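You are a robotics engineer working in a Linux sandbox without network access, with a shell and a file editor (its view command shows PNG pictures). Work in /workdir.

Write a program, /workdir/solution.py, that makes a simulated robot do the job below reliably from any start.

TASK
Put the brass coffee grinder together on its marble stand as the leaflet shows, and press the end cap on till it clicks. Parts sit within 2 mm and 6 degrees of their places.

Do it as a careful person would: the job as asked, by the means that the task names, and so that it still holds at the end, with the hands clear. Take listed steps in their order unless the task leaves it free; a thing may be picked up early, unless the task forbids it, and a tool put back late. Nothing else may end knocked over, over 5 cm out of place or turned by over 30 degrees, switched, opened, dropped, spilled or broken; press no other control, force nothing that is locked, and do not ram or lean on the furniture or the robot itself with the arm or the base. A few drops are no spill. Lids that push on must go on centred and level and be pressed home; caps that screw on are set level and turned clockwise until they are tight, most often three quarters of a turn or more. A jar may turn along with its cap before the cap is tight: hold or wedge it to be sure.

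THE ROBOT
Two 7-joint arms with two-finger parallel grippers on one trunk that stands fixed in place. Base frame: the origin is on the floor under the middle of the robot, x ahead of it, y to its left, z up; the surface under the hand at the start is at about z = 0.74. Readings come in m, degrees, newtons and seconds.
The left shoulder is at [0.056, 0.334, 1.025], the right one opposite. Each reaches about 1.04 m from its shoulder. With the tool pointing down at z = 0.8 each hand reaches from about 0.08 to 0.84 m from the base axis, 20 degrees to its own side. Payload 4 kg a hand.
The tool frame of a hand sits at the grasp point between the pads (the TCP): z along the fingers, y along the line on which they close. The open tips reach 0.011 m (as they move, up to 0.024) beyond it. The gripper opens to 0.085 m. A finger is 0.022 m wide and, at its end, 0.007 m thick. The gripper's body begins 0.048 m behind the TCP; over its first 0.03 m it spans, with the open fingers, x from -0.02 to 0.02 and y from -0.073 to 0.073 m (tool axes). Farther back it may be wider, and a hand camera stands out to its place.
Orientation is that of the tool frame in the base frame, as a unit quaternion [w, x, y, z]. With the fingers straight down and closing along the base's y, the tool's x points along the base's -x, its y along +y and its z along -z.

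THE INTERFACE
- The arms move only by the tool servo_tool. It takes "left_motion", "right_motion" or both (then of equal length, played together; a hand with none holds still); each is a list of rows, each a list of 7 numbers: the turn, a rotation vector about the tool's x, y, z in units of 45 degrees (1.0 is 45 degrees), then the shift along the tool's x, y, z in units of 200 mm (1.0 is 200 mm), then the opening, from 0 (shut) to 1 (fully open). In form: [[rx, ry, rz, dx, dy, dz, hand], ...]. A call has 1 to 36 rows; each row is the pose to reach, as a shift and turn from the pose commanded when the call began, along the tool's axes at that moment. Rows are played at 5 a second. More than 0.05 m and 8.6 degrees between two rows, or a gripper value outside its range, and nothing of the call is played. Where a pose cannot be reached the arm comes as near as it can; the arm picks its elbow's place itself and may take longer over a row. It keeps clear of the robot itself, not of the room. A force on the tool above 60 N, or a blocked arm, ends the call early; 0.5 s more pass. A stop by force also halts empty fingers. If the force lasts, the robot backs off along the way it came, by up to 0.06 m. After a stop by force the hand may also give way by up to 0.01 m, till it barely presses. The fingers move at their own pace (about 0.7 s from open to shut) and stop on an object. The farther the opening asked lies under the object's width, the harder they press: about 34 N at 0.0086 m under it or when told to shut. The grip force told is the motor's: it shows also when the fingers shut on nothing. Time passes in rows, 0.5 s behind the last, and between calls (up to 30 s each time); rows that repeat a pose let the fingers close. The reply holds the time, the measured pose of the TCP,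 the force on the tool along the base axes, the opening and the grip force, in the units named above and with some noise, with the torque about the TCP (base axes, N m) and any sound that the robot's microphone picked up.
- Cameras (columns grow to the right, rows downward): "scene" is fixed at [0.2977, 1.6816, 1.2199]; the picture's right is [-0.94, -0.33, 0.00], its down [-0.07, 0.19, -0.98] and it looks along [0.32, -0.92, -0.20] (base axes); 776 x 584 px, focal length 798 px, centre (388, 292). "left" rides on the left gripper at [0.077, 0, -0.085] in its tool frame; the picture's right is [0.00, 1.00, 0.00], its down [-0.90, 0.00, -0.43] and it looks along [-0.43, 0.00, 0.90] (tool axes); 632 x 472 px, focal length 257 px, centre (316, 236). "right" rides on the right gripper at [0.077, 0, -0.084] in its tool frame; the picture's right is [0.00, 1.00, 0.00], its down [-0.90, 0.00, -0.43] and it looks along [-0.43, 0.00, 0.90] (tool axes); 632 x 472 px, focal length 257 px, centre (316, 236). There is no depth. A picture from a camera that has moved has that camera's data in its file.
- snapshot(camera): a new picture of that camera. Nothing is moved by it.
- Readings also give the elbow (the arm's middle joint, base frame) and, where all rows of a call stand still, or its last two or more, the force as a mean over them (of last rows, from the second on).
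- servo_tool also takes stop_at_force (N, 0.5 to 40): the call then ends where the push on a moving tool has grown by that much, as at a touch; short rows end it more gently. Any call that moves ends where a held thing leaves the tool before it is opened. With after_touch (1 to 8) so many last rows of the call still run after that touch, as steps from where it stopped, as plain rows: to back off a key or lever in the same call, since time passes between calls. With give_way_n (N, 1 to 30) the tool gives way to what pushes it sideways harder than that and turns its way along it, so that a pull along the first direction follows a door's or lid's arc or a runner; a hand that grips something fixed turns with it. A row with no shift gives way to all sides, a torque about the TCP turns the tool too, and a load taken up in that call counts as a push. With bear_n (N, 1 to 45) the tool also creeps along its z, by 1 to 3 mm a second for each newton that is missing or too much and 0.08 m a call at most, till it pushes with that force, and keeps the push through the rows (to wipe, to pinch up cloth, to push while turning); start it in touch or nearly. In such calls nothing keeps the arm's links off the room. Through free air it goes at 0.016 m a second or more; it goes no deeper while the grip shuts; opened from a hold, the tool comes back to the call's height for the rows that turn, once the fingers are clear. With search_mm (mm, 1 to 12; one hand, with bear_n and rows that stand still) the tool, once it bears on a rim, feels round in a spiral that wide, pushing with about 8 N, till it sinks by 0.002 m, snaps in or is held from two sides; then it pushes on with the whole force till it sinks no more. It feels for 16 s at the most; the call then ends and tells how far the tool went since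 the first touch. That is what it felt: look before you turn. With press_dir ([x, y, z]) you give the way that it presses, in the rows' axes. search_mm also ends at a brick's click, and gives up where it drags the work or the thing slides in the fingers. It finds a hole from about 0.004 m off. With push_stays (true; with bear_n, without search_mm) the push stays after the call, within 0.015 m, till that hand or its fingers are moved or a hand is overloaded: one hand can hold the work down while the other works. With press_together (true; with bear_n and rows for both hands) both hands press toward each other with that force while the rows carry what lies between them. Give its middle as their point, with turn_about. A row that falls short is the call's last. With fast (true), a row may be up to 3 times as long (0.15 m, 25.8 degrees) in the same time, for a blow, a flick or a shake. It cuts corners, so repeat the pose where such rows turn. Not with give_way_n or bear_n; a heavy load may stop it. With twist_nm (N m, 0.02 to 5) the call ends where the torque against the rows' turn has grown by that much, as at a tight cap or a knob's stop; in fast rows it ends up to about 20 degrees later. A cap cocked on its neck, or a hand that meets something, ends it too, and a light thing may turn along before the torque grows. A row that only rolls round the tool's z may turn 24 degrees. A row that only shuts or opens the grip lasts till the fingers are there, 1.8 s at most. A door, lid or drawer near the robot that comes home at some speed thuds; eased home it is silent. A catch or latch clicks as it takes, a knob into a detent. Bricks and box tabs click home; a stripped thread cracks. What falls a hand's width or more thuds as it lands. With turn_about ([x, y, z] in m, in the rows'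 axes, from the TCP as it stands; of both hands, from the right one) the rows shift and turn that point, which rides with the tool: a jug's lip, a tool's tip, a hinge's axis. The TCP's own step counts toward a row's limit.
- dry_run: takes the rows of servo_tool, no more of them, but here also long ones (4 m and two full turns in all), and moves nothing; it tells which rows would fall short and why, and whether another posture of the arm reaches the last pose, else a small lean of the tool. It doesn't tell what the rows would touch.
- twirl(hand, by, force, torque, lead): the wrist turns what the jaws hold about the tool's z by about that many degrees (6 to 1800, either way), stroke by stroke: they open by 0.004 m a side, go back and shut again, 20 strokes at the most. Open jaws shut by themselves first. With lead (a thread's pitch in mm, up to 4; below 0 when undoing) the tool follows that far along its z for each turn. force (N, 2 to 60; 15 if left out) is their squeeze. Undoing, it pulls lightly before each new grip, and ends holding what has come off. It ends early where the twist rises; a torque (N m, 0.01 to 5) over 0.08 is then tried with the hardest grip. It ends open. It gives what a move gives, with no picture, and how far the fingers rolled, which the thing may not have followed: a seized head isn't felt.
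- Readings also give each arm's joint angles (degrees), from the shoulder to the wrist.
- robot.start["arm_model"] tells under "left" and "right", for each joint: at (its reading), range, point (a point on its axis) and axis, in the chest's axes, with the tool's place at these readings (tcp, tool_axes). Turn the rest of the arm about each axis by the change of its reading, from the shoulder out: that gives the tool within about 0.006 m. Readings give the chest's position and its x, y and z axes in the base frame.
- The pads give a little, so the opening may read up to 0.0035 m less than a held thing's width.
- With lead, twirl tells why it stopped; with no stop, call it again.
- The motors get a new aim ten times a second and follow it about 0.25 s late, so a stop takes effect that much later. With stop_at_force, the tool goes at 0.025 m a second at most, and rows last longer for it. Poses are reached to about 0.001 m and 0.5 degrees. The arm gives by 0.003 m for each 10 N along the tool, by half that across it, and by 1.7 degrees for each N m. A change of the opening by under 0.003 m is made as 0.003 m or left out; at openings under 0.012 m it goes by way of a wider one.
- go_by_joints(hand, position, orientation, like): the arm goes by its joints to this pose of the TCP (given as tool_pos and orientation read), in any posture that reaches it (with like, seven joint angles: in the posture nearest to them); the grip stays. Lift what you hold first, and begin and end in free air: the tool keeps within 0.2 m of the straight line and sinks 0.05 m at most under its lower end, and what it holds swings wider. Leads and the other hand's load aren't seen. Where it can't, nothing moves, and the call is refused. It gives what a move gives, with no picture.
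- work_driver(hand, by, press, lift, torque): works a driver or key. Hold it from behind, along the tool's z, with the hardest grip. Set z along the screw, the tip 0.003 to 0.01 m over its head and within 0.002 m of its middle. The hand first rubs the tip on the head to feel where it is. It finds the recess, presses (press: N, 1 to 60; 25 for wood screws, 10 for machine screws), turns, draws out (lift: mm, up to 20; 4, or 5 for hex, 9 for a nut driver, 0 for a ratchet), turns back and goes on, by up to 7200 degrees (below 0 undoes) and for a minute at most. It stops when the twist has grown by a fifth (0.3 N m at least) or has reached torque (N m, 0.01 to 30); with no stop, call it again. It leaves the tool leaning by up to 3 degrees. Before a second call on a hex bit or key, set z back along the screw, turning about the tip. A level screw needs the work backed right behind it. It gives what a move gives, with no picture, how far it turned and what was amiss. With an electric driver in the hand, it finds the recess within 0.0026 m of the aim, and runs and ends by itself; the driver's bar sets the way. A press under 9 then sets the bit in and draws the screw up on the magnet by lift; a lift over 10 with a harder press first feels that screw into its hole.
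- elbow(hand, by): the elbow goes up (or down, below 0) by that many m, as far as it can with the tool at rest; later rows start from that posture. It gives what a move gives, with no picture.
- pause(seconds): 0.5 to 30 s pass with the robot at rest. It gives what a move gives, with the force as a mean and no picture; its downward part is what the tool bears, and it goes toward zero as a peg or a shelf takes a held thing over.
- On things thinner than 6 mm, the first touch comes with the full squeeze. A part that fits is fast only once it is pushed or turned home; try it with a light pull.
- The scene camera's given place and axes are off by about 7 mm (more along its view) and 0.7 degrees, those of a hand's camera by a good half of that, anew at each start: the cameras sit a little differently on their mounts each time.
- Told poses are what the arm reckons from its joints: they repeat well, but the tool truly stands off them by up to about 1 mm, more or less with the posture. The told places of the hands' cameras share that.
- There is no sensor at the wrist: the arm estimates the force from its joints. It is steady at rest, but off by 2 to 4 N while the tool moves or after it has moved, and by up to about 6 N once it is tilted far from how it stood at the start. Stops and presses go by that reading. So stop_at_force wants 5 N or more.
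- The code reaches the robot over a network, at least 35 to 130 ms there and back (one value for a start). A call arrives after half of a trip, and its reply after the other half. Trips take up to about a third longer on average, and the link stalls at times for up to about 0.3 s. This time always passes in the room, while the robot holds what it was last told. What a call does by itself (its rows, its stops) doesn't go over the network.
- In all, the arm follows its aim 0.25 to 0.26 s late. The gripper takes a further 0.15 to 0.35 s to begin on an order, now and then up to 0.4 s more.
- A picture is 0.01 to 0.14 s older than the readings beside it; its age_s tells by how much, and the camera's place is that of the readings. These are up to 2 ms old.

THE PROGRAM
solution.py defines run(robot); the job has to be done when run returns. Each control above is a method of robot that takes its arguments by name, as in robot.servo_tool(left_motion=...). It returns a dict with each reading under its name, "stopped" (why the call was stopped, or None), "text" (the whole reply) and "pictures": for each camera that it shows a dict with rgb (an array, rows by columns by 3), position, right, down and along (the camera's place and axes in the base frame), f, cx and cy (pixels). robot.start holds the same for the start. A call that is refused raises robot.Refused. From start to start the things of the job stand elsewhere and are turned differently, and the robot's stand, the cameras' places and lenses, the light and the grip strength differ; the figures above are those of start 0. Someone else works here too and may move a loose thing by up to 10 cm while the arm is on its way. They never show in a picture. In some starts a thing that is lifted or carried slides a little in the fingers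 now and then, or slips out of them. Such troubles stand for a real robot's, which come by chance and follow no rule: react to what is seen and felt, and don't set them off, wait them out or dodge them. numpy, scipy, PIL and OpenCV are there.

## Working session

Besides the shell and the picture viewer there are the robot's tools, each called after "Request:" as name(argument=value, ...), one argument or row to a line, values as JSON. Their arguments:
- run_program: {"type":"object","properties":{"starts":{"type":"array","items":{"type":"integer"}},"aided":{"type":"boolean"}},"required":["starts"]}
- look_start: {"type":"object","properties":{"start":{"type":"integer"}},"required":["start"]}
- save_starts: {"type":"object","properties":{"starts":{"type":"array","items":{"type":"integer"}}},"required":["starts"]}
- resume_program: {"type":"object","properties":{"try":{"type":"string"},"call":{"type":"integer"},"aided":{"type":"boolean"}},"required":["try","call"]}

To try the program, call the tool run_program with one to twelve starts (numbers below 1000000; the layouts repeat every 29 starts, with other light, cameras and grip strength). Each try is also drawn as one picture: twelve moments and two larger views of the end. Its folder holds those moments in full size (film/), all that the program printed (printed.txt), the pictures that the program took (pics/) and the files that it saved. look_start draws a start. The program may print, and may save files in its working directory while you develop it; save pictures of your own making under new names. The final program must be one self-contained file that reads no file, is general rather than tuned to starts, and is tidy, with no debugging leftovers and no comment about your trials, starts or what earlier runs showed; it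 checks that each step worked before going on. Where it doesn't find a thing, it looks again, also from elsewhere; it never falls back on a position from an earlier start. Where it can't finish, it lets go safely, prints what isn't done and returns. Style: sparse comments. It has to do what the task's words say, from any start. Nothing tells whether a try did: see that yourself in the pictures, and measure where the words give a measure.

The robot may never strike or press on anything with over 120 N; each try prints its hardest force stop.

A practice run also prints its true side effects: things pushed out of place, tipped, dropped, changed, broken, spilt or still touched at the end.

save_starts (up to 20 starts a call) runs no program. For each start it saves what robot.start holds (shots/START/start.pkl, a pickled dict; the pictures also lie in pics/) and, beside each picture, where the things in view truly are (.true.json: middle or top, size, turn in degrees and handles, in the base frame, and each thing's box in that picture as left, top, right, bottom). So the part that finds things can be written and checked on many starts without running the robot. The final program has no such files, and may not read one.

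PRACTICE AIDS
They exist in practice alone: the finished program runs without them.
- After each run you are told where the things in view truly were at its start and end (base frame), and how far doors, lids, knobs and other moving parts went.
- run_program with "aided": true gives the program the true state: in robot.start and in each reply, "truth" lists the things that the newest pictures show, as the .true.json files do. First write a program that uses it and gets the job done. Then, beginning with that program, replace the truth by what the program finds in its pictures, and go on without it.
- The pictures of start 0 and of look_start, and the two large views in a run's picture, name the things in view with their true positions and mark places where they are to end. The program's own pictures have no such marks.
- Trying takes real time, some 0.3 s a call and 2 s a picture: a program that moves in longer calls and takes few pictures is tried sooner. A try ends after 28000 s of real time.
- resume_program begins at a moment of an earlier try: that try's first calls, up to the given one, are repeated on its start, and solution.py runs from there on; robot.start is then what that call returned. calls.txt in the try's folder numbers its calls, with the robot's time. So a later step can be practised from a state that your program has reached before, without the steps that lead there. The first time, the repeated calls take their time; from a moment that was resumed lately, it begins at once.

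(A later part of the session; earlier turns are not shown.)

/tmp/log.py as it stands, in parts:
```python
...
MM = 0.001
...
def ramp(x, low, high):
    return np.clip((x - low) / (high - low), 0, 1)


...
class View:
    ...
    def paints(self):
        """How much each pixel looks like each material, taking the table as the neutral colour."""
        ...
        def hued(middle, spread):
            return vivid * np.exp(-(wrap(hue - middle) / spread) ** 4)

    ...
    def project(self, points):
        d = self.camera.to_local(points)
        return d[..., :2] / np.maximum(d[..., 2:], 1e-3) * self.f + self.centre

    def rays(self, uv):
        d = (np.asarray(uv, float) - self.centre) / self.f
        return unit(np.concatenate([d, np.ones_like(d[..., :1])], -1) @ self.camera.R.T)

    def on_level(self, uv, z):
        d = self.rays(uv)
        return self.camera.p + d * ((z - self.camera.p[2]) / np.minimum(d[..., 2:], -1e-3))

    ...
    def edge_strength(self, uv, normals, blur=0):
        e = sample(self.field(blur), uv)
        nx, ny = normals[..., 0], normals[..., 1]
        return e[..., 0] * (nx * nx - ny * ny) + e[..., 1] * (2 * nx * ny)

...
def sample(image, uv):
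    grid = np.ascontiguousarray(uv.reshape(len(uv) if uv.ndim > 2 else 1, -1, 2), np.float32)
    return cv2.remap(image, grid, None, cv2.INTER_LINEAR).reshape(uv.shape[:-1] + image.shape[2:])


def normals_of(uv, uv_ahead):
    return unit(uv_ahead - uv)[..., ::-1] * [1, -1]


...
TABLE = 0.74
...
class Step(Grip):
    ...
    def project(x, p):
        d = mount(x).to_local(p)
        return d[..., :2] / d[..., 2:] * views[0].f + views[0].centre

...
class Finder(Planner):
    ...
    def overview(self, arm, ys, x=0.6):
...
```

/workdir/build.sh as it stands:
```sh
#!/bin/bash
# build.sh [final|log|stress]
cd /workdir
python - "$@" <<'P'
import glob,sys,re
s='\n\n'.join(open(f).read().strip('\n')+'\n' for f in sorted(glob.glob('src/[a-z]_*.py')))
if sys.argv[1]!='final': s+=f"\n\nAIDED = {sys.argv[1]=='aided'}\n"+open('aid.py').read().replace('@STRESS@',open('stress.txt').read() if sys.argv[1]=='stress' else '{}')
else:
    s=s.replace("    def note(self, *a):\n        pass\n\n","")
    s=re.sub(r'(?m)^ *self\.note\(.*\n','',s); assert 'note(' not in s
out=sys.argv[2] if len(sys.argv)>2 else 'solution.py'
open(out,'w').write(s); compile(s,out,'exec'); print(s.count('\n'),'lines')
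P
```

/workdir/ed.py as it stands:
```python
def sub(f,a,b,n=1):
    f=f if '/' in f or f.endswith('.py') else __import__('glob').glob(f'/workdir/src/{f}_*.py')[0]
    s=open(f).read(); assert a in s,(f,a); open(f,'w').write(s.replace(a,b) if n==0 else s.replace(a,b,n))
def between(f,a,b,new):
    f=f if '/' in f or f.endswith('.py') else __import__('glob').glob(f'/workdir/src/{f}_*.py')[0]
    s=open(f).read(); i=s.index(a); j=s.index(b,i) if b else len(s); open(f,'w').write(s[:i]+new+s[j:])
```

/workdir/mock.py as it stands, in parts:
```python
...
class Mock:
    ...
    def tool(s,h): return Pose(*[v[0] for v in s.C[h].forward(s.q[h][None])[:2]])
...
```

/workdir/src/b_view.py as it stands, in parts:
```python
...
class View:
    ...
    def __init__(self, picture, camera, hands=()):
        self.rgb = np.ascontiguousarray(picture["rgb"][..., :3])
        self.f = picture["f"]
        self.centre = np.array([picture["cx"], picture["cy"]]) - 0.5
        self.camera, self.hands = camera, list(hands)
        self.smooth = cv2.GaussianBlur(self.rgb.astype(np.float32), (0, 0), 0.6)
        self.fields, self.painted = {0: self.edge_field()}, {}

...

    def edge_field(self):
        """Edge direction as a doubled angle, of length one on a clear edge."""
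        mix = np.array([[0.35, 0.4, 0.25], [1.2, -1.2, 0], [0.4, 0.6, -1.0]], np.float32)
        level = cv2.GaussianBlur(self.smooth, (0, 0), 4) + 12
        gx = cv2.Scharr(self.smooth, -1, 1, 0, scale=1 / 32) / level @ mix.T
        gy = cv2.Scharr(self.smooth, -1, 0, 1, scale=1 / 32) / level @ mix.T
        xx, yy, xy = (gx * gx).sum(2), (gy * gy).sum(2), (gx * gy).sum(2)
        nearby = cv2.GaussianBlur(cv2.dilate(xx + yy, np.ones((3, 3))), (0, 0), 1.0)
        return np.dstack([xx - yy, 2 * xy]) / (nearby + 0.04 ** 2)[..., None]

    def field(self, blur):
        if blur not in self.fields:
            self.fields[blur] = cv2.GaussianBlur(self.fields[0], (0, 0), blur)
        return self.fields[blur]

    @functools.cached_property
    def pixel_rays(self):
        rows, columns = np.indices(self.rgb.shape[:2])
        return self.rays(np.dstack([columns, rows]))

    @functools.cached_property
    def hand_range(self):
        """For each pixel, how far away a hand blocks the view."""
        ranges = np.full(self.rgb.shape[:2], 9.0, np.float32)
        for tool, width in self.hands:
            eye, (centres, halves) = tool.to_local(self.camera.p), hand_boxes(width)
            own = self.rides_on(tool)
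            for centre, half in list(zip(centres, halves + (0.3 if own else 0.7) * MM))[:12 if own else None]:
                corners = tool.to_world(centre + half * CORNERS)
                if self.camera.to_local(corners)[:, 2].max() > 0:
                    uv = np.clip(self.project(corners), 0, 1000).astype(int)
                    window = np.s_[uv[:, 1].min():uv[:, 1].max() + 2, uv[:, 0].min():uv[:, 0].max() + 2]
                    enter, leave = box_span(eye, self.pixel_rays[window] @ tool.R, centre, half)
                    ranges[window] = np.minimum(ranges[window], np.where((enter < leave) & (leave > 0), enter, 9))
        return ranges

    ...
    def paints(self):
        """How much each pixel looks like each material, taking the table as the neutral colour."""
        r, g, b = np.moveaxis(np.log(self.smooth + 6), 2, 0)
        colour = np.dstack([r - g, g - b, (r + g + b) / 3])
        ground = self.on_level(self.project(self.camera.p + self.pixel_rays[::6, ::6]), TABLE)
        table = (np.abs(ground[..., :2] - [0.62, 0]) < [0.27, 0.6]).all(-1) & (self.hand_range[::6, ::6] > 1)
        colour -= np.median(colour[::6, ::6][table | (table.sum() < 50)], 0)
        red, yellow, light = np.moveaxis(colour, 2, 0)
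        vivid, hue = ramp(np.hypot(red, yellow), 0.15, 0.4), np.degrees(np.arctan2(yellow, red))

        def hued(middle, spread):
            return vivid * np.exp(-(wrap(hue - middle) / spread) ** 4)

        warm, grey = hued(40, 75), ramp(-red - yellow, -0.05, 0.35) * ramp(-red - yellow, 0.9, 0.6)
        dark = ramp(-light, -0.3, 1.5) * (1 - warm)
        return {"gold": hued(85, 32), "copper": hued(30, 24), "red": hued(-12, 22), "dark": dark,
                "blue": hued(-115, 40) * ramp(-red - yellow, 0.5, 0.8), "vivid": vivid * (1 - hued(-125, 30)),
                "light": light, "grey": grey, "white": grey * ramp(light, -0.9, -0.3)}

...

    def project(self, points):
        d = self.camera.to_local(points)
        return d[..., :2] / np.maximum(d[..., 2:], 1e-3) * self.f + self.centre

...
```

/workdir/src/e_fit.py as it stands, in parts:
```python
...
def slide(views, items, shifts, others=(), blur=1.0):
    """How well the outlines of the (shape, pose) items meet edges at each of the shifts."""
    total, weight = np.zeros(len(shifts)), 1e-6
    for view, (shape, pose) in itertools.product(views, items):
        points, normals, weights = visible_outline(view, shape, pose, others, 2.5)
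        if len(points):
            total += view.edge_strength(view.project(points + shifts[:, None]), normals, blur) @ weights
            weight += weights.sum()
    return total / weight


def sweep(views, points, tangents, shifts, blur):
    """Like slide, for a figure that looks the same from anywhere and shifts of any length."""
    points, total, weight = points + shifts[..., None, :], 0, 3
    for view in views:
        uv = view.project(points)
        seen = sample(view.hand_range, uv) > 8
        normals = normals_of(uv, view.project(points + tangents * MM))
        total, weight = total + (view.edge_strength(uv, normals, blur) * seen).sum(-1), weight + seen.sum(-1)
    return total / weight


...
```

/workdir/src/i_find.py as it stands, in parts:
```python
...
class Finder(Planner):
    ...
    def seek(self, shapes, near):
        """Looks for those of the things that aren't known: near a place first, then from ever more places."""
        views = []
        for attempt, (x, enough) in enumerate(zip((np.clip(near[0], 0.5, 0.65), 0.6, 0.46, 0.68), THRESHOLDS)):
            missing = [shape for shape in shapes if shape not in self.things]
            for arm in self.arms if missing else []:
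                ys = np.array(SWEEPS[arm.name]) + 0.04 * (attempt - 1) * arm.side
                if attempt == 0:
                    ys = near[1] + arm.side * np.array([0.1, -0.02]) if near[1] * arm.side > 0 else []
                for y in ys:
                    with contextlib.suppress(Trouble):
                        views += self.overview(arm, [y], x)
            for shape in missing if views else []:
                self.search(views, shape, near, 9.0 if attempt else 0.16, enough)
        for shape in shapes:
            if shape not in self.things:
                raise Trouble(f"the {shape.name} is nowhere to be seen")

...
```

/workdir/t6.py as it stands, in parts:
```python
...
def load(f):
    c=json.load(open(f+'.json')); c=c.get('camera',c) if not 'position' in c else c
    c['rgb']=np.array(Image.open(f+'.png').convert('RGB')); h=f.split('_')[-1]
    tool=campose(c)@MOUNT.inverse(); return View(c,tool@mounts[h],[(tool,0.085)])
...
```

```bash
cd /workdir && export OMP_NUM_THREADS=1; python - <<'P'
from ed import *
sub('b','''        self.smooth = cv2.GaussianBlur(self.rgb.astype(np.float32), (0, 0), 0.6)
''','')
sub('b','''    def edge_field(self):
''','''    def smoothed(self):
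        return cv2.GaussianBlur(self.rgb.astype(np.float32), (0, 0), 0.6)

    def edge_field(self):
''')
sub('b','''        level = cv2.GaussianBlur(self.smooth, (0, 0), 4) + 12
''','''        smooth = self.smoothed()
        level = cv2.GaussianBlur(smooth, (0, 0), 4) + 12
''')
sub('b','cv2.Scharr(self.smooth,','cv2.Scharr(smooth,',0)
between('b','''    @functools.cached_property
    def pixel_rays''','''    @functools.cached_property
    def hand_range''','''    def pixels(self, window):
        rows, columns = (np.arange(size)[span] for size, span in zip(self.rgb.shape, window))
        return np.dstack(np.meshgrid(columns, rows))

''')
sub('b','self.pixel_rays[window] @ tool.R','self.rays(self.pixels(window)) @ tool.R')
sub('b','np.log(self.smooth + 6)','np.log(self.smoothed() + 6)')
sub('b','self.on_level(self.project(self.camera.p + self.pixel_rays[::6, ::6]), TABLE)','self.on_level(self.pixels(np.s_[::6, ::6]), TABLE)')
between('b','        return {"gold"','    def project','''        paints = {"gold": hued(85, 32), "copper": hued(30, 24), "red": hued(-12, 22), "dark": dark,
                  "blue": hued(-115, 40) * ramp(-red - yellow, 0.5, 0.8), "vivid": vivid * (1 - hued(-125, 30)),
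                  "light": light, "grey": grey, "white": grey * ramp(light, -0.9, -0.3)}
        return {name: paint.astype(np.float16) for name, paint in paints.items()}

    def paint(self, mix):
        """A mix of paints and a weight that is zero on the hands, premultiplied; the last two are kept."""
        key = tuple(mix.items())
        if key not in self.painted:
            free = (self.hand_range > 1).astype(np.float32)
            mixed = sum(share * self.paints[name].astype(np.float32) for name, share in key)
            self.painted = dict([*self.painted.items(), (key, np.dstack([mixed * free, free]))][-2:])
        return self.painted[key]

''')
between('e','    points, total, weight = points + shifts[..., None, :], 0, 3','    return total / weight\n\n\ndef contrast','''    total, weight = 0, 3
    for view, (point, tangent) in itertools.product(views, zip(points, tangents)):
        uv = view.project(point + shifts)
        seen = sample(view.hand_range, uv) > 8
        normals = normals_of(uv, view.project(point + tangent * MM + shifts))
        total, weight = total + view.edge_strength(uv, normals, blur) * seen, weight + seen
''')
sub('i','views += self.overview(arm, [y], x)','views = views[-11:] + self.overview(arm, [y], x)')
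P
python t45.py > /tmp/mem_after.txt; paste /tmp/mem_before.txt /tmp/mem_after.txt | cut -c1-200; tail -1 /tmp/mem_after.txt
```

```text
import 85	import 85
log 94	log 94
views 164	views 146
board 294 310	board 164 186
marble stand 385 578 [560.37 -17.43 752.02]	marble stand 234 233 [560.37 -17.43 752.02]
cup 385 578 [529.51 409.33 751.99]	cup 238 238 [529.51 409.33 751.99]
barrel 408 578 [ 580.48 -134.66  751.99]	barrel 238 238 [ 580.48 -134.66  751.99]
black bearing 424 578 [741.2  -69.56 751.99]	black bearing 238 238 [741.2  -69.56 751.99]
copper bearing 440 578 [689.02 167.12 751.99]	copper bearing 238 238 [689.02 167.12 751.99]
burr ring 456 578 [767.66 259.72 751.99]	burr ring 238 238 [767.66 259.72 751.99]
lid 472 578 [ 570.57 -307.72  752.  ]	lid 238 238 [ 570.57 -307.72  752.  ]
crank 502 578 [495.71 186.52 739.99]	crank 238 238 [495.71 186.52 739.99]
spindle 518 578 [670.42 -84.79 752.  ]	spindle 238 238 [670.42 -84.79 752.  ]
red collar 534 578 [591.24 157.46 752.  ]	red collar 238 238 [591.24 157.46 752.  ]
end cap 549 578 [ 687.24 -274.71  752.  ]	end cap 238 238 [ 687.24 -274.71  752.  ]
clutter 565 578 cpu 21.921295049	clutter 241 240 cpu 21.142868485
{'rgb': 0.9, 'smooth': 3.4, 'fields': 6.8, 'painted': 31.9, 'pixel_rays': 6.8, 'hand_range': 1.1, 'paints': 10.2}	{'rgb': 0.9, 'fields': 6.8, 'painted': 4.6, 'hand_range': 1.1, 'paints': 5.1}
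{'rgb': 0.9, 'fields': 6.8, 'painted': 4.6, 'hand_range': 1.1, 'paints': 5.1}
```

```bash
cd /workdir && ./build.sh log; (for i in $(seq 1 240); do free -m | awk 'NR==2{print $3}'; sleep 15; done > /tmp/memwatch.txt 2>&1 &) 
```

```text
2172 lines
```

Request:
run_program(
  starts=[80,3027,3098,3023,2058,3096,3045,3065,3073,3061,3007,3052],
  aided=true,
)

```text
start 80: the program ran to its end; ended at 161 s after 56 calls; force stops 0; side effects: none; picture: runs/035_start80/film.png
truly, at the start (base frame, m): marble stand middle [0.499, 0.129, 0.764], turned 49.0 degrees; grinder cup middle [0.558, 0.446, 0.777], turned 139.0 degrees; black bearing middle [0.73, -0.277, 0.76], turned -145.0 degrees; burr spindle middle [0.67, -0.085, 0.827], turned -90.0 degrees; burr ring middle [0.681, 0.269, 0.764], turned -162.0 degrees; grinder barrel middle [0.524, -0.083, 0.783], turned -11.0 degrees; copper bearing middle [0.739, 0.177, 0.76], turned -10.0 degrees; domed lid middle [0.572, -0.18, 0.762], turned 47.0 degrees; red collar middle [0.447, 0.337, 0.744], turned 28.0 degrees; grinder crank middle [0.685, 0.407, 0.766], turned -5.0 degrees; end cap middle [0.638, -0.234, 0.761], turned 179.0 degrees; grinder board middle [0.685, 0.075, 0.753], turned -90.0 degrees
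truly, at the end (base frame, m): marble stand middle [0.499, 0.129, 0.764], turned 49.0 degrees; grinder cup middle [0.558, 0.446, 0.777], turned 139.0 degrees; black bearing middle [0.73, -0.277, 0.76], turned -145.0 degrees; burr spindle middle [0.67, -0.085, 0.827], turned -90.0 degrees; burr ring middle [0.681, 0.269, 0.764], turned -162.0 degrees; grinder barrel middle [0.524, -0.083, 0.783], turned -11.0 degrees; copper bearing middle [0.739, 0.177, 0.76], turned -10.0 degrees; domed lid middle [0.572, -0.18, 0.762], turned 47.0 degrees; red collar middle [0.447, 0.337, 0.744], turned 28.0 degrees; grinder crank middle [0.685, 0.407, 0.766], turned -5.0 degrees; end cap middle [0.638, -0.234, 0.761], turned 179.0 degrees; grinder board middle [0.685, 0.075, 0.753], turned -90.0 degrees; grinder leaflet middle [0.977, 0.109, 0.873], turned -95.0 degrees; turkish delight box middle [0.764, -0.41, 0.751], turned 6.0 degrees
truly, parts that move: brown mailer left inner wall turns from 90 (shut) to 0 (open) degrees: 0 at the start, 0 to 0 on the way, 0 at the end; brown mailer left wall top turns from 90 (shut) to 0 (open) degrees: 0 at the start, 0 to 0 on the way, 0 at the end
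<run_path>.Trouble: the barrel is nowhere to be seen
placed 0 clicked False cpu 112

start 3027: the program ran to its end; ended at 586 s after 477 calls; force stops 0; side effects: none; picture: runs/035_start3027/film.png
truly, at the start (base frame, m): marble stand middle [0.511, 0.086, 0.766], turned -121.0 degrees; grinder cup middle [0.483, 0.223, 0.765], turned 60.0 degrees; black bearing middle [0.723, -0.318, 0.76], turned 91.0 degrees; burr spindle middle [0.67, -0.085, 0.827], turned -90.0 degrees; burr ring middle [0.644, 0.314, 0.764], turned 73.0 degrees; grinder barrel middle [0.525, -0.108, 0.783], turned -139.0 degrees; copper bearing middle [0.692, 0.205, 0.76], turned -166.0 degrees; domed lid middle [0.573, -0.287, 0.762], turned -96.0 degrees; red collar middle [0.545, 0.445, 0.756], turned -16.0 degrees; grinder crank middle [0.739, 0.369, 0.766], turned 111.0 degrees; end cap middle [0.638, -0.034, 0.761], turned -86.0 degrees; grinder board middle [0.685, 0.075, 0.753], turned -90.0 degrees
truly, at the end (base frame, m): marble stand middle [0.54, 0.088, 0.767], turned -121.0 degrees; grinder cup middle [0.541, 0.087, 0.789], turned 56.0 degrees; black bearing middle [0.541, 0.088, 0.816], turned 177.0 degrees; burr ring middle [0.541, 0.088, 0.832], turned 58.0 degrees; grinder barrel middle [0.541, 0.087, 0.869], turned -152.0 degrees; copper bearing middle [0.541, 0.087, 0.902], turned 179.0 degrees; domed lid middle [0.54, 0.088, 0.916], turned -121.0 degrees; red collar middle [0.541, 0.088, 0.931], turned -6.0 degrees; grinder crank middle [0.541, 0.055, 0.947], turned -90.0 degrees; end cap middle [0.541, 0.087, 0.958], turned -70.0 degrees
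truly, parts that move: brown mailer left inner wall turns from 90 (shut) to 0 (open) degrees: 0 at the start, 0 to 0 on the way, 0 at the end; brown mailer left wall top turns from 90 (shut) to 0 (open) degrees: 0 at the start, 0 to 0 on the way, 0 at the end; brown mailer left lid wing turns from 90 (shut) to 0 (open) degrees: 0 at the start, 0 to 0 on the way, 0 at the end
Trying again: the black bearing slipped out of the fingers
placed 10 clicked True cpu 77

start 3098: the program ran to its end; ended at 551 s after 529 calls; force stops 0; side effects: none; picture: runs/035_start3098/film.png
truly, at the start (base frame, m): marble stand middle [0.541, 0.049, 0.763], turned -44.0 degrees; grinder cup middle [0.693, 0.377, 0.777], turned 125.0 degrees; black bearing middle [0.775, -0.236, 0.76], turned 118.0 degrees; burr spindle middle [0.72, -0.135, 0.827], turned -90.0 degrees; burr ring middle [0.749, 0.102, 0.764], turned 159.0 degrees; grinder barrel middle [0.508, -0.271, 0.762], turned -95.0 degrees; copper bearing middle [0.804, 0.266, 0.76], turned 53.0 degrees; domed lid middle [0.669, -0.202, 0.762], turned -42.0 degrees; grinder crank middle [0.808, 0.356, 0.766], turned -12.0 degrees; end cap middle [0.733, -0.363, 0.761], turned -29.0 degrees; grinder board middle [0.735, 0.025, 0.753], turned -90.0 degrees
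truly, at the end (base frame, m): marble stand middle [0.588, 0.049, 0.767], turned -47.0 degrees; grinder cup middle [0.589, 0.05, 0.789], turned 109.0 degrees; black bearing middle [0.588, 0.049, 0.816], turned 149.0 degrees; burr ring middle [0.588, 0.049, 0.832], turned 149.0 degrees; grinder barrel middle [0.589, 0.049, 0.869], turned 107.0 degrees; copper bearing middle [0.589, 0.049, 0.902], turned 6.0 degrees; domed lid middle [0.589, 0.05, 0.916], turned 3.0 degrees; red collar middle [0.589, 0.05, 0.931], turned 55.0 degrees; grinder crank middle [0.589, 0.017, 0.948], turned -91.0 degrees; end cap middle [0.589, 0.05, 0.958], turned -14.0 degrees
truly, parts that move: brown mailer left lid wing turns from 90 (shut) to 0 (open) degrees: 0 at the start, 0 to 0 on the way, 0 at the end; brown mailer left back ear turns from 90 (shut) to 0 (open) degrees: 0 at the start, 0 to 0 on the way, 0 at the end; brown mailer left inner wall turns from 90 (shut) to 0 (open) degrees: 0 at the start, 0 to 0 on the way, 0 at the end
Trying again: the cup slipped out of the fingers
Trying again: the fingers did not close on the crank
placed 10 clicked True cpu 69

start 3023: the program ran to its end; ended at 548 s after 483 calls; force stops 0; side effects: none; picture: runs/035_start3023/film.png
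truly, at the start (base frame, m): marble stand middle [0.535, 0.079, 0.767], turned 55.0 degrees; grinder cup middle [0.622, 0.34, 0.777], turned -72.0 degrees; black bearing middle [0.74, -0.178, 0.76], turned -55.0 degrees; burr spindle middle [0.67, -0.085, 0.827], turned -90.0 degrees; burr ring middle [0.767, 0.328, 0.764], turned -64.0 degrees; grinder barrel middle [0.477, -0.096, 0.762], turned 90.0 degrees; copper bearing middle [0.697, 0.253, 0.76], turned -34.0 degrees; domed lid middle [0.495, -0.279, 0.75], turned 39.0 degrees; red collar middle [0.512, 0.218, 0.749], turned -68.0 degrees; grinder crank middle [0.491, 0.4, 0.749], turned -96.0 degrees; end cap middle [0.713, -0.301, 0.761], turned -158.0 degrees; grinder board middle [0.685, 0.075, 0.753], turned -90.0 degrees
truly, at the end (base frame, m): marble stand middle [0.535, 0.079, 0.767], turned 55.0 degrees; grinder cup middle [0.535, 0.078, 0.789], turned -86.0 degrees; black bearing middle [0.536, 0.078, 0.816], turned -99.0 degrees; burr ring middle [0.536, 0.079, 0.832], turned -109.0 degrees; grinder barrel middle [0.537, 0.079, 0.869], turned 23.0 degrees; copper bearing middle [0.536, 0.078, 0.902], turned -47.0 degrees; domed lid middle [0.536, 0.079, 0.916], turned -5.0 degrees; red collar middle [0.536, 0.079, 0.931], turned -6.0 degrees; grinder crank middle [0.535, 0.046, 0.948], turned -92.0 degrees; end cap middle [0.536, 0.079, 0.958], turned -97.0 degrees
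truly, parts that move: brown mailer left inner wall turns from 90 (shut) to 0 (open) degrees: 0 at the start, 0 to 0 on the way, 0 at the end; brown mailer left wall top turns from 90 (shut) to 0 (open) degrees: 0 at the start, 0 to 0 on the way, 0 at the end; brown mailer left lid wing turns from 90 (shut) to 0 (open) degrees: 0 at the start, 0 to 0 on the way, 0 at the end
placed 10 clicked True cpu 95

start 2058: the program ran to its end; ended at 592 s after 507 calls; force stops 0; side effects: none; picture: runs/035_start2058/film.png
truly, at the start (base frame, m): marble stand middle [0.625, 0.075, 0.767], turned -90.0 degrees; grinder cup middle [0.503, 0.172, 0.772], turned -51.0 degrees; black bearing middle [0.727, -0.103, 0.76], turned -90.0 degrees; burr spindle middle [0.67, -0.085, 0.827], turned -90.0 degrees; burr ring middle [0.748, 0.157, 0.764], turned 36.0 degrees; grinder barrel middle [0.615, -0.295, 0.783], turned 174.0 degrees; copper bearing middle [0.738, 0.243, 0.76], turned 57.0 degrees; domed lid middle [0.521, 0.016, 0.762], turned 87.0 degrees; red collar middle [0.637, 0.366, 0.756], turned -93.0 degrees; grinder crank middle [0.625, 0.468, 0.766], turned 148.0 degrees; end cap middle [0.707, -0.304, 0.761], turned -10.0 degrees; grinder board middle [0.685, 0.075, 0.753], turned -90.0 degrees; turkish delight box middle [0.764, -0.41, 0.751], turned 6.0 degrees
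truly, at the end (base frame, m): marble stand middle [0.625, 0.075, 0.767], turned -90.0 degrees; grinder cup middle [0.626, 0.075, 0.789], turned -2.0 degrees; black bearing middle [0.626, 0.074, 0.816], turned -150.0 degrees; burr spindle middle [0.626, 0.074, 0.884], turned -90.0 degrees; burr ring middle [0.626, 0.074, 0.832], turned 21.0 degrees; grinder barrel middle [0.626, 0.074, 0.869], turned 175.0 degrees; copper bearing middle [0.625, 0.074, 0.902], turned 41.0 degrees; domed lid middle [0.626, 0.074, 0.916], turned 118.0 degrees; red collar middle [0.626, 0.074, 0.931], turned -97.0 degrees; grinder crank middle [0.626, 0.041, 0.948], turned -90.0 degrees; end cap middle [0.626, 0.074, 0.958], turned 18.0 degrees
truly, parts that move: brown mailer left inner wall turns from 90 (shut) to 0 (open) degrees: 0 at the start, 0 to 0 on the way, 0 at the end; brown mailer left wall top turns from 90 (shut) to 0 (open) degrees: 0 at the start, 0 to 0 on the way, 0 at the end; brown mailer left lid wing turns from 90 (shut) to 0 (open) degrees: 0 at the start, 0 to 0 on the way, 0 at the end
Trying again: the right arm has no clear way
Trying again: the right arm has no clear way
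Trying again: the right arm fell short
placed 10 clicked True cpu 96

start 3096: the program ran to its end; ended at 520 s after 507 calls; force stops 0; side effects: none; picture: runs/035_start3096/film.png
truly, at the start (base frame, m): marble stand middle [0.499, 0.129, 0.764], turned 49.0 degrees; grinder cup middle [0.558, 0.446, 0.777], turned 139.0 degrees; black bearing middle [0.73, -0.277, 0.76], turned -145.0 degrees; burr spindle middle [0.67, -0.085, 0.827], turned -90.0 degrees; burr ring middle [0.681, 0.269, 0.764], turned -162.0 degrees; grinder barrel middle [0.524, -0.083, 0.783], turned -11.0 degrees; copper bearing middle [0.739, 0.177, 0.76], turned -10.0 degrees; domed lid middle [0.572, -0.18, 0.762], turned 47.0 degrees; red collar middle [0.447, 0.337, 0.744], turned 28.0 degrees; grinder crank middle [0.685, 0.407, 0.766], turned -5.0 degrees; end cap middle [0.638, -0.234, 0.761], turned 179.0 degrees; grinder board middle [0.685, 0.075, 0.753], turned -90.0 degrees; turkish delight box middle [0.764, -0.41, 0.751], turned 6.0 degrees
truly, at the end (base frame, m): marble stand middle [0.544, 0.132, 0.767], turned 43.0 degrees; grinder cup middle [0.544, 0.132, 0.789], turned 138.0 degrees; black bearing middle [0.544, 0.132, 0.816], turned -97.0 degrees; burr ring middle [0.544, 0.132, 0.832], turned 167.0 degrees; grinder barrel middle [0.544, 0.132, 0.869], turned -25.0 degrees; copper bearing middle [0.545, 0.132, 0.902], turned -42.0 degrees; domed lid middle [0.544, 0.133, 0.916], turned 1.0 degrees; red collar middle [0.545, 0.133, 0.931], turned 57.0 degrees; grinder crank middle [0.545, 0.1, 0.948], turned -90.0 degrees; end cap middle [0.545, 0.133, 0.958], turned 149.0 degrees
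truly, parts that move: brown mailer left inner wall turns from 90 (shut) to 0 (open) degrees: 0 at the start, 0 to 0 on the way, 0 at the end; brown mailer left wall top turns from 90 (shut) to 0 (open) degrees: 0 at the start, 0 to 0 on the way, 0 at the end; brown mailer left lid wing turns from 90 (shut) to 0 (open) degrees: 0 at the start, 0 to 0 on the way, 0 at the end
Trying again: the fingers did not close on the black bearing
placed 10 clicked True cpu 70

start 3045: the program ran to its end; ended at 494 s after 486 calls; force stops 0; side effects: none; picture: runs/035_start3045/film.png
truly, at the start (base frame, m): marble stand middle [0.488, -0.061, 0.763], turned -44.0 degrees; grinder cup middle [0.729, 0.416, 0.777], turned 58.0 degrees; black bearing middle [0.659, -0.347, 0.757], turned -109.0 degrees; burr spindle middle [0.67, -0.085, 0.827], turned -90.0 degrees; burr ring middle [0.77, 0.336, 0.764], turned 131.0 degrees; grinder barrel middle [0.523, -0.198, 0.783], turned -37.0 degrees; copper bearing middle [0.694, 0.214, 0.76], turned 0.0 degrees; domed lid middle [0.486, 0.077, 0.75], turned 107.0 degrees; red collar middle [0.552, 0.301, 0.756], turned 14.0 degrees; grinder crank middle [0.642, 0.476, 0.766], turned -157.0 degrees; end cap middle [0.671, -0.127, 0.761], turned -161.0 degrees; grinder board middle [0.685, 0.075, 0.753], turned -90.0 degrees
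truly, at the end (base frame, m): marble stand middle [0.416, -0.057, 0.755], turned -43.0 degrees; grinder cup middle [0.416, -0.057, 0.777], turned -15.0 degrees; black bearing middle [0.417, -0.058, 0.804], turned -45.0 degrees; burr ring middle [0.417, -0.058, 0.82], turned 72.0 degrees; grinder barrel middle [0.417, -0.058, 0.857], turned -51.0 degrees; copper bearing middle [0.417, -0.058, 0.89], turned -43.0 degrees; domed lid middle [0.417, -0.059, 0.904], turned 167.0 degrees; red collar middle [0.417, -0.058, 0.919], turned 23.0 degrees; grinder crank middle [0.417, -0.091, 0.936], turned -90.0 degrees; end cap middle [0.417, -0.058, 0.946], turned -176.0 degrees
truly, parts that move: brown mailer left inner wall turns from 90 (shut) to 0 (open) degrees: 0 at the start, 0 to 0 on the way, 0 at the end; brown mailer left wall top turns from 90 (shut) to 0 (open) degrees: 0 at the start, 0 to 0 on the way, 0 at the end; brown mailer left lid wing turns from 90 (shut) to 0 (open) degrees: 0 at the start, 0 to 0 on the way, 0 at the end
placed 10 clicked True cpu 90

start 3065: the program ran to its end; ended at 504 s after 483 calls; force stops 0; side effects: none; picture: runs/035_start3065/film.png
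truly, at the start (base frame, m): marble stand middle [0.572, -0.058, 0.767], turned -64.0 degrees; grinder cup middle [0.532, 0.252, 0.777], turned 127.0 degrees; black bearing middle [0.755, -0.22, 0.76], turned 103.0 degrees; burr spindle middle [0.67, -0.235, 0.827], turned -90.0 degrees; burr ring middle [0.638, 0.163, 0.764], turned 125.0 degrees; grinder barrel middle [0.525, -0.244, 0.783], turned -23.0 degrees; copper bearing middle [0.744, 0.104, 0.76], turned 50.0 degrees; domed lid middle [0.538, -0.378, 0.762], turned -66.0 degrees; red collar middle [0.553, 0.186, 0.756], turned -107.0 degrees; grinder crank middle [0.496, 0.163, 0.754], turned 61.0 degrees; end cap middle [0.713, -0.415, 0.761], turned -81.0 degrees; grinder board middle [0.685, -0.075, 0.753], turned -90.0 degrees
truly, at the end (base frame, m): marble stand middle [0.572, -0.058, 0.767], turned -64.0 degrees; grinder cup middle [0.573, -0.058, 0.789], turned 128.0 degrees; black bearing middle [0.573, -0.058, 0.816], turned 149.0 degrees; burr ring middle [0.573, -0.058, 0.832], turned 125.0 degrees; grinder barrel middle [0.573, -0.058, 0.869], turned -38.0 degrees; copper bearing middle [0.573, -0.058, 0.902], turned 45.0 degrees; domed lid middle [0.573, -0.059, 0.916], turned -21.0 degrees; red collar middle [0.573, -0.058, 0.931], turned -97.0 degrees; grinder crank middle [0.573, -0.091, 0.948], turned -90.0 degrees; end cap middle [0.574, -0.058, 0.958], turned -51.0 degrees
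truly, parts that move: brown mailer left inner wall turns from 90 (shut) to 0 (open) degrees: 0 at the start, 0 to 0 on the way, 0 at the end; brown mailer left lid wing turns from 90 (shut) to 0 (open) degrees: 0 at the start, 0 to 0 on the way, 0 at the end
Trying again: the fingers did not close on the copper bearing
placed 10 clicked True cpu 76

start 3073: the program ran to its end; ended at 563 s after 502 calls; force stops 0; side effects: none; picture: runs/035_start3073/film.png
truly, at the start (base frame, m): marble stand middle [0.625, 0.075, 0.767], turned -90.0 degrees; grinder cup middle [0.503, 0.172, 0.772], turned -51.0 degrees; black bearing middle [0.727, -0.103, 0.76], turned -90.0 degrees; burr spindle middle [0.67, -0.085, 0.827], turned -90.0 degrees; burr ring middle [0.748, 0.157, 0.764], turned 36.0 degrees; grinder barrel middle [0.615, -0.295, 0.783], turned 174.0 degrees; copper bearing middle [0.738, 0.243, 0.76], turned 57.0 degrees; domed lid middle [0.521, 0.016, 0.762], turned 87.0 degrees; red collar middle [0.637, 0.366, 0.756], turned -93.0 degrees; grinder crank middle [0.625, 0.468, 0.766], turned 148.0 degrees; end cap middle [0.707, -0.304, 0.761], turned -10.0 degrees; grinder board middle [0.685, 0.075, 0.753], turned -90.0 degrees
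truly, at the end (base frame, m): marble stand middle [0.625, 0.075, 0.767], turned -90.0 degrees; grinder cup middle [0.626, 0.075, 0.789], turned -2.0 degrees; black bearing middle [0.626, 0.075, 0.816], turned 166.0 degrees; burr ring middle [0.626, 0.074, 0.832], turned 51.0 degrees; grinder barrel middle [0.627, 0.073, 0.869], turned 172.0 degrees; copper bearing middle [0.626, 0.073, 0.902], turned 42.0 degrees; domed lid middle [0.626, 0.073, 0.916], turned 118.0 degrees; red collar middle [0.626, 0.074, 0.931], turned -94.0 degrees; grinder crank middle [0.626, 0.04, 0.947], turned -90.0 degrees; end cap middle [0.627, 0.073, 0.958], turned 19.0 degrees
truly, parts that move: brown mailer left inner wall turns from 90 (shut) to 0 (open) degrees: 0 at the start, 0 to 0 on the way, 0 at the end; brown mailer left wall top turns from 90 (shut) to 0 (open) degrees: 0 at the start, 0 to 0 on the way, 0 at the end; brown mailer left lid wing turns from 90 (shut) to 0 (open) degrees: 0 at the start, 0 to 0 on the way, 0 at the end
Trying again: the right arm has no clear way
Trying again: the right arm has no clear way
placed 10 clicked True cpu 96

start 3061: the program ran to its end; ended at 540 s after 505 calls; force stops 0; side effects: none; picture: runs/035_start3061/film.png
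truly, at the start (base frame, m): marble stand middle [0.623, 0.041, 0.767], turned 22.0 degrees; grinder cup middle [0.574, 0.318, 0.777], turned 14.0 degrees; black bearing middle [0.746, -0.263, 0.76], turned -67.0 degrees; burr spindle middle [0.67, -0.085, 0.827], turned -90.0 degrees; burr ring middle [0.764, 0.197, 0.764], turned -36.0 degrees; grinder barrel middle [0.483, -0.109, 0.771], turned 12.0 degrees; copper bearing middle [0.677, 0.313, 0.76], turned 98.0 degrees; domed lid middle [0.511, -0.184, 0.759], turned 105.0 degrees; red collar middle [0.559, 0.173, 0.756], turned -4.0 degrees; grinder crank middle [0.665, 0.405, 0.766], turned 18.0 degrees; end cap middle [0.675, -0.172, 0.761], turned -108.0 degrees; grinder board middle [0.685, 0.075, 0.753], turned -90.0 degrees
truly, at the end (base frame, m): marble stand middle [0.623, 0.041, 0.767], turned 22.0 degrees; grinder cup middle [0.623, 0.04, 0.789], turned -1.0 degrees; black bearing middle [0.623, 0.041, 0.816], turned -126.0 degrees; burr ring middle [0.623, 0.04, 0.832], turned -65.0 degrees; grinder barrel middle [0.623, 0.04, 0.869], turned 12.0 degrees; copper bearing middle [0.623, 0.04, 0.902], turned 97.0 degrees; domed lid middle [0.624, 0.04, 0.916], turned -14.0 degrees; red collar middle [0.623, 0.04, 0.931], turned -5.0 degrees; grinder crank middle [0.624, 0.007, 0.947], turned -90.0 degrees; end cap middle [0.624, 0.04, 0.958], turned -138.0 degrees
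truly, parts that move: brown mailer left inner wall turns from 90 (shut) to 0 (open) degrees: 0 at the start, 0 to 0 on the way, 0 at the end; brown mailer left wall top turns from 90 (shut) to 0 (open) degrees: 0 at the start, 0 to 0 on the way, 0 at the end; brown mailer left lid wing turns from 90 (shut) to 0 (open) degrees: 0 at the start, 0 to 0 on the way, 0 at the end
placed 10 clicked True cpu 86

start 3007: the program ran to its end; ended at 515 s after 509 calls; force stops 0; side effects: none; picture: runs/035_start3007/film.png
truly, at the start (base frame, m): marble stand middle [0.572, -0.058, 0.767], turned -64.0 degrees; grinder cup middle [0.532, 0.252, 0.777], turned 127.0 degrees; black bearing middle [0.755, -0.22, 0.76], turned 103.0 degrees; burr spindle middle [0.67, -0.235, 0.827], turned -90.0 degrees; burr ring middle [0.638, 0.163, 0.764], turned 125.0 degrees; grinder barrel middle [0.525, -0.244, 0.783], turned -23.0 degrees; copper bearing middle [0.744, 0.104, 0.76], turned 50.0 degrees; domed lid middle [0.538, -0.378, 0.762], turned -66.0 degrees; red collar middle [0.553, 0.186, 0.756], turned -107.0 degrees; grinder crank middle [0.496, 0.163, 0.754], turned 61.0 degrees; end cap middle [0.713, -0.415, 0.761], turned -81.0 degrees
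truly, at the end (base frame, m): marble stand middle [0.572, -0.058, 0.767], turned -64.0 degrees; grinder cup middle [0.572, -0.059, 0.789], turned 128.0 degrees; black bearing middle [0.572, -0.059, 0.816], turned 149.0 degrees; burr ring middle [0.571, -0.059, 0.832], turned 125.0 degrees; grinder barrel middle [0.572, -0.06, 0.869], turned -37.0 degrees; copper bearing middle [0.572, -0.059, 0.902], turned 17.0 degrees; domed lid middle [0.572, -0.059, 0.916], turned -112.0 degrees; red collar middle [0.572, -0.059, 0.931], turned 69.0 degrees; grinder crank middle [0.572, -0.092, 0.948], turned -90.0 degrees; end cap middle [0.572, -0.059, 0.958], turned -81.0 degrees
truly, parts that move: brown mailer left inner wall turns from 90 (shut) to 0 (open) degrees: 0 at the start, 0 to 0 on the way, 0 at the end; brown mailer left lid wing turns from 90 (shut) to 0 (open) degrees: 0 at the start, 0 to 0 on the way, 0 at the end
Trying again: the fingers did not close on the red collar
placed 10 clicked True cpu 90

start 3052: the program ran to its end; ended at 578 s after 497 calls; force stops 0; side effects: none; picture: runs/035_start3052/film.png
truly, at the start (base frame, m): marble stand middle [0.535, 0.079, 0.767], turned 55.0 degrees; grinder cup middle [0.622, 0.34, 0.777], turned -72.0 degrees; black bearing middle [0.74, -0.178, 0.76], turned -55.0 degrees; burr spindle middle [0.67, -0.085, 0.827], turned -90.0 degrees; burr ring middle [0.767, 0.328, 0.764], turned -64.0 degrees; grinder barrel middle [0.477, -0.096, 0.762], turned 90.0 degrees; copper bearing middle [0.697, 0.253, 0.76], turned -34.0 degrees; domed lid middle [0.495, -0.279, 0.75], turned 39.0 degrees; red collar middle [0.512, 0.218, 0.749], turned -68.0 degrees; grinder crank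 middle [0.491, 0.4, 0.749], turned -96.0 degrees; end cap middle [0.713, -0.301, 0.761], turned -158.0 degrees; grinder board middle [0.685, 0.075, 0.753], turned -90.0 degrees
truly, at the end (base frame, m): marble stand middle [0.535, 0.079, 0.767], turned 55.0 degrees; grinder cup middle [0.535, 0.078, 0.789], turned -103.0 degrees; black bearing middle [0.535, 0.079, 0.816], turned -117.0 degrees; burr ring middle [0.535, 0.078, 0.832], turned -109.0 degrees; grinder barrel middle [0.535, 0.078, 0.869], turned 30.0 degrees; copper bearing middle [0.536, 0.078, 0.902], turned -64.0 degrees; domed lid middle [0.536, 0.078, 0.916], turned -6.0 degrees; red collar middle [0.535, 0.078, 0.931], turned -6.0 degrees; grinder crank middle [0.535, 0.046, 0.948], turned -90.0 degrees; end cap middle [0.535, 0.078, 0.958], turned -98.0 degrees
truly, parts that move: brown mailer left inner wall turns from 90 (shut) to 0 (open) degrees: 0 at the start, 0 to 0 on the way, 0 at the end; brown mailer left wall top turns from 90 (shut) to 0 (open) degrees: 0 at the start, 0 to 0 on the way, 0 at the end; brown mailer left lid wing turns from 90 (shut) to 0 (open) degrees: 0 at the start, 0 to 0 on the way, 0 at the end
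placed 10 clicked True cpu 109
```

```bash
cd /workdir; sort -n /tmp/memwatch.txt | tail -1; python summ.py '035_*'; for s in 3098 3096 3065 3007; do echo "== $s"; grep -B5 -A4 "did not close" runs/035_start$s/notes.txt | cut -c1-190; done; echo == 3045; grep -A16 "===== cup" runs/035_start3045/notes.txt | cut -c1-190; echo == 2058; grep -B5 -A6 "fell short" runs/035_start2058/notes.txt | cut -c1-260
```

```text
2548
start2058 |cup L30 a2>1 |blac R0 !the right arm has no clear way !the right arm has no clear way R30 a2>2 |spin R60 a3>6 P16/N >-0 |burr L45 a3>1 |barr R60 a2>1 |copp L30 a5>3 |lid L0 a5>0 |red L0 a3>0 |cran L0 a3>0 yaw-90 yaw-90 |end R15 a3>1 P5/12.2N >-1 !the right arm fell short
start3007 |cup L30 a3>1 |blac R30 a3>1 |spin R60 a2>7 P15/37.4N >-0 |burr L45 a2>0 |barr R60 a3>-0 |copp L30 a5>2 |lid R0 a4>-1 |red L30 !grasp L30 L30 !ref a3>0 |cran L30 !ref a2>0 yaw-90 yaw-90 |end R0 e1 a3>0 P7/18.2N >-2 yaw-90
start3023 |cup L30 a3>1 |blac R0 a2>3 |spin L60 a2>9 P17/43.1N >-0 |burr L45 a3>1 |barr R60 a2>1 |copp L30 a4>2 |lid R0 a4>-0 |red L45 a2>1 |cran *L90 handover !ref a2>-0 yaw-92 yaw-92 |end R0 a3>1 P6/18.6N >-0 yaw-92
start3027 |cup drag L30 a2>0 |blac R45 !slip R0 a2>1 |spin L60 a2>8 P15/32.8N >-0 |burr L45 a2>1 |barr R60 a2>1 |copp L30 a4>2 |lid R0 a5>-1 |red L30 a2>0 |cran L0 a2>1 yaw-90 yaw-90 |end R0 a2>0 P5/13.5N >-1 yaw-90
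start3045 |cup drag L30 a3>-0 |blac R15 a2>3 |spin L60 a3>10 P14/32.4N >-2 |burr L45 a3>1 |barr L60 a3>1 |copp L30 a6>2 |lid L0 a4>0 TRUE(1,-3,0,t0) |red L0 a2>0 |cran L0 a2>0 yaw-90 yaw-90 |end R0 a2>0 P5/17.9N >-1 yaw-90
start3052 |cup L30 a3>1 |blac R0 a2>2 |spin L60 a3>7 P13/33.3N >-0 |burr L45 a2>-0 |barr R75 a3>-0 |copp L30 a4>3 |lid R0 a5>-0 |red L45 a2>0 |cran *L105 handover !ref a2>1 yaw-90 yaw-90 |end R0 a3>0 P6/12.6N >-2 yaw-90
start3061 |cup L30 a3>1 |blac R0 a2>2 |spin L60 a3>8 P16/15.7N >-10 |burr L45 a2>1 |barr R60 e1 e2 e3 a2>1 |copp L30 a4>4 P2/0.1N >1 |lid R15 !ref a5>-0 |red L30 a2>1 |cran L0 a3>-0 yaw-90 yaw-90 |end R15 a3>1 P9/19.6N >-2 yaw-90
start3065 |cup L30 a3>1 |blac R30 a2>1 |spin R60 a2>6 P10/24.3N >-0 |burr L45 a2>0 |barr R60 a3>-0 |copp L30 !grasp L15 L15 a4>2 |lid R0 a4>-0 |red L30 a3>1 |cran L30 !ref a3>-0 yaw-90 yaw-90 |end R0 a3>1 P7/17.9N >-1 yaw-90
start3073 |cup L30 a3>1 |blac R0 !the right arm has no clear way !the right arm has no clear way R30 !ref a2>3 |spin R60 a2>9 P19/32.9N >-2 |burr R45 a2>2 |barr R60 e1 a3>1 |copp L30 a5>2 |lid L0 a4>0 |red L0 a2>1 |cran L15 a2>0 yaw-90 yaw-90 |end R15 a2>2 P6/15.3N >-0 yaw-90
start3096 |cup drag L30 a3>1 |blac R30 !grasp R0 R30 a2>2 |spin R60 a3>9 P17/30.3N >-1 |burr L45 a2>0 |barr R60 a2>1 |copp L30 a5>2 |lid R15 a5>0 |red L30 a2>-0 |cran L15 a3>0 yaw-90 yaw-90 |end R15 a2>1 P9/18.5N >-2 yaw-90
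start3098 |cup drag L30 !slip L15 a3>1 |blac R30 a2>2 |spin R60 a3>8 P15/31.1N >-0 |burr L45 a2>-0 |barr R75 a2>1 |copp L30 a5>1 |lid R0 a6>-0 |red L30 a2>0 |cran L30 !grasp L30 L0 a2>-1 yaw-90 yaw-90 |end R15 a3>2 P9/20.8N >-1 yaw-91
start80 !the right arm cannot reach there !unseen
== 3098
[412 437s] ===== crank
[412 437s] POSE crank tilt 0 true 0 [-1.2 -0.2  0.5]
[412 437s] plan crank left True 30 [ -26.   51.  -25.   81.    1.   27. -140.]
[415 443s] confirm crank 1.09 [ 2.   0.3 -0. ] 0
[418 449s] grasp 0.0012335973279846515 0.0
[420 452s] TROUBLE the fingers did not close on the crank
[420 452s] POSE crank tilt 0 true 0 [ 93.7 -16.    0.5]
[420 452s] plan crank left True 30 [ -26.   52.  -25.   80.    1.   28. -140.]
[422 453s] confirm crank 0.1 [-6.3  8.7 -0. ] 0
[422 453s] search crank [(1.08, [715, 372, 766])]
== 3096
[69 121s] ===== black bearing
[69 121s] POSE black bearing tilt 0 true 0 [-1.3  0.2 -0. ]
[69 121s] plan black bearing right True 30 [ 15.  74. -25.  26.  51.  96.  64.]
[74 130s] confirm black bearing 0.93 [ 0.7 -0.7 -0. ] 0
[77 135s] grasp 0.000778413218389699 0.0
[79 138s] TROUBLE the fingers did not close on the black bearing
[79 138s] POSE black bearing tilt 0 true 0 [-74.6   2.4  -0. ]
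[79 138s] plan black bearing right True 0 [ -3.  63. -25.  43.  23.  77.  46.]
[81 141s] confirm black bearing 0.05 [ 4.6 -4.3  0. ] 0
[81 141s] search black bearing [(0.89, [803, -280, 760]), (0.08, [645, -320, 760]), (0.06, [671, -299, 775])]
== 3065
[226 263s] ===== copper bearing
[226 263s] POSE copper bearing tilt 0 true 0 [-0.1 -0.4 -0. ]
[226 263s] plan copper bearing left True 30 [ -4.  68. -25.  41.  -7.  71. -93.]
[229 267s] confirm copper bearing 1.03 [-0.   0.4 -0. ] 0
[231 270s] grasp 0.005070644736760022 0.0725
[233 273s] TROUBLE the fingers did not close on the copper bearing
[233 273s] POSE copper bearing tilt 0 true 0 [56.8 -9.  -0. ]
[233 273s] plan copper bearing left True 15 [   4.   60.  -25.   51.   13.   61. -140.]
[235 276s] confirm copper bearing 0.03 [ 2.6 -6.5  0. ] 0
[235 276s] search copper bearing [(1.02, [687, 114, 760])]
== 3007
[336 345s] ===== red collar
[336 345s] POSE red collar tilt 0 true 0 [ 0.4  0.5 -0. ]
[336 345s] plan red collar left True 30 [-10.  60. -25.  61.  -2.  81. -51.]
[339 349s] confirm red collar 1.18 [-0.8 -0.9 -0. ] 0
[342 354s] grasp 0.0006769475879739009 0.0
[344 358s] TROUBLE the fingers did not close on the red collar
[344 358s] POSE red collar tilt 0 true 0 [-21.5  81.6  -0. ]
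[344 358s] plan red collar left True 30 [  6.  71. -25.  33.  14. 107. -20.]
[346 360s] confirm red collar 0.07 [6.1 5.1 0. ] 0
[346 360s] search red collar [(1.15, [573, 104, 756])]
== 3045
[16 42s] ===== cup
[16 42s] drag [488.7 -60.9 748.2] 7.597540614301964 -0.028898451854166285 [np.float64(0.04389845185416632), np.float64(0.03810154814583374)]
[18 75s] confirm marble stand 0.1 [-5.4  5.9  1. ] 9
[18 75s] search marble stand [(0.9, [415, -57, 755]), (0.19, [437, -56, 755]), (0.34, [408, -44, 755])]
[19 78s] POSE cup tilt 0 true 0 [-0.5 -1.8  0. ]
[19 78s] plan cup left True 30 [ -35.   52.  -25.   75.  -11.   44. -106.]
[22 82s] confirm cup 1.33 [ 1.   0.9 -0. ] 0
[27 89s] hold 0.61 [-0.5  0.2  1.5] [0.1 0.2 0. ]
[32 99s] hold 0.58 [-0.3  0.2  0.3] [-0.4 -0.4  0.2]
[37 102s]   mouth [ 0.3 -1.3  0.3] 0.59 [ 0.1 -0.   0. ]
[38 102s]   mouth [-0.3  0.3  0.7] 0.5 [0.1 0.1 0. ]
[38 102s]   held 0.53 [0.3 1.  0.5]
[38 102s] align marble stand [-0.4  2.1  6.8] 0.2
[42 105s]   moved [ 0.9 -0.2 -0.2]
[43 105s]   mouth [ 0.7 -1.   0.7] 0.6 [ 0.1 -0.1 -0. ]
[44 105s]   mouth [-0.3  0.3  0.7] 0.51 [0.1 0.  0. ]
[44 105s]   held 0.54 [-0.   0.1  0.1]
== 2058
[497 574s]   reply servo_tool None [("right joints allow a turn about the tool's z of", [30.0, -320.0]), ('heard', 'snap')]
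[497 574s]    push [ 0.2  0.3 -3.2] [-0.2  0.2 12.2]
[499 576s]    eased [-0.3  0.  -2. ] [0.9 0.5 5.6]
[499 576s] pushed -0.7 [0.9 0.5 5.6]
[502 580s]   reply servo_tool None [('right hand out of reach, approached as far as the arm can', 'row 3 (row 3: joint 4 at its end (1 is at the shoulder); short by 0.007 m and 0.0 degrees)'), ("right joints allow a turn about the tool's z of", [30.0, -310.0])
[502 580s] TROUBLE the right arm fell short
[504 582s] park left
[505 585s] park right
```

```bash
cd /workdir && cat > t46.py <<'P'
import pickle,glob,sys,numpy as np
np.set_printoptions(precision=2,suppress=True,linewidth=200)
N=['marble stand','grinder cup','black bearing','burr ring','grinder barrel','copper bearing','domed lid','red collar','end cap']
D=[];names=[]
for pat in sys.argv[1:]:
  for p in sorted(glob.glob(f'runs/{pat}/log.pkl')):
    L=pickle.load(open(p,'rb')); 
    if len(L[-1]['placed'])<10: continue
    t={}
    for e in L[-4:]: t.update(e['truth'])
    if all(n in t for n in N): D.append([np.array(t[n]['centre'][:2])*1000 for n in N]); names.append(p.split('/')[1])
D=np.array(D); rel=D-D[:,:1]; r=np.linalg.norm(rel,axis=2); st=np.linalg.norm(np.diff(D,axis=1),axis=2)
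print(len(D),N[1:])
print('rms to stand (rounding removed)',np.sqrt(np.maximum(0,(r**2).mean(0)-1/3))[1:]); print('mean',rel.mean(0)[1:].T)
print('rms to part below',np.sqrt(np.maximum(0,(st**2).mean(0)-1/3)),'max',st.max(0))
top=np.linalg.norm(rel[:,4:].mean(1),axis=1); print('top mean offset',np.sort(top))
print([(n,round(x,1)) for n,x in zip(names,top) if x>1.9])
P
python t46.py '020_*' '021_*' '028_*' '034_*' '035_*'
```

```text
31 ['grinder cup', 'black bearing', 'burr ring', 'grinder barrel', 'copper bearing', 'domed lid', 'red collar', 'end cap']
rms to stand (rounding removed) [0.84 0.69 0.86 1.23 1.19 1.44 1.35 1.46]
mean [[ 0.52  0.32  0.35  0.68  0.74  0.77  0.87  0.9 ]
 [-0.19 -0.23 -0.19 -0.39 -0.35 -0.35 -0.13 -0.06]]
rms to part below [0.84 0.78 0.56 0.61 0.39 0.59 0.5  0.39] max [1.41 1.41 1.41 1.41 1.41 1.41 1.41 1.41]
top mean offset [0.2  0.2  0.6  0.8  0.8  0.85 1.   1.   1.02 1.08 1.08 1.08 1.08 1.17 1.2  1.22 1.22 1.22 1.34 1.4  1.41 1.41 1.41 1.41 1.56 1.8  1.81 1.89 1.97 2.28 2.6 ]
[('021_start135', np.float64(2.6)), ('034_start3097', np.float64(2.0)), ('035_start3073', np.float64(2.3))]
```

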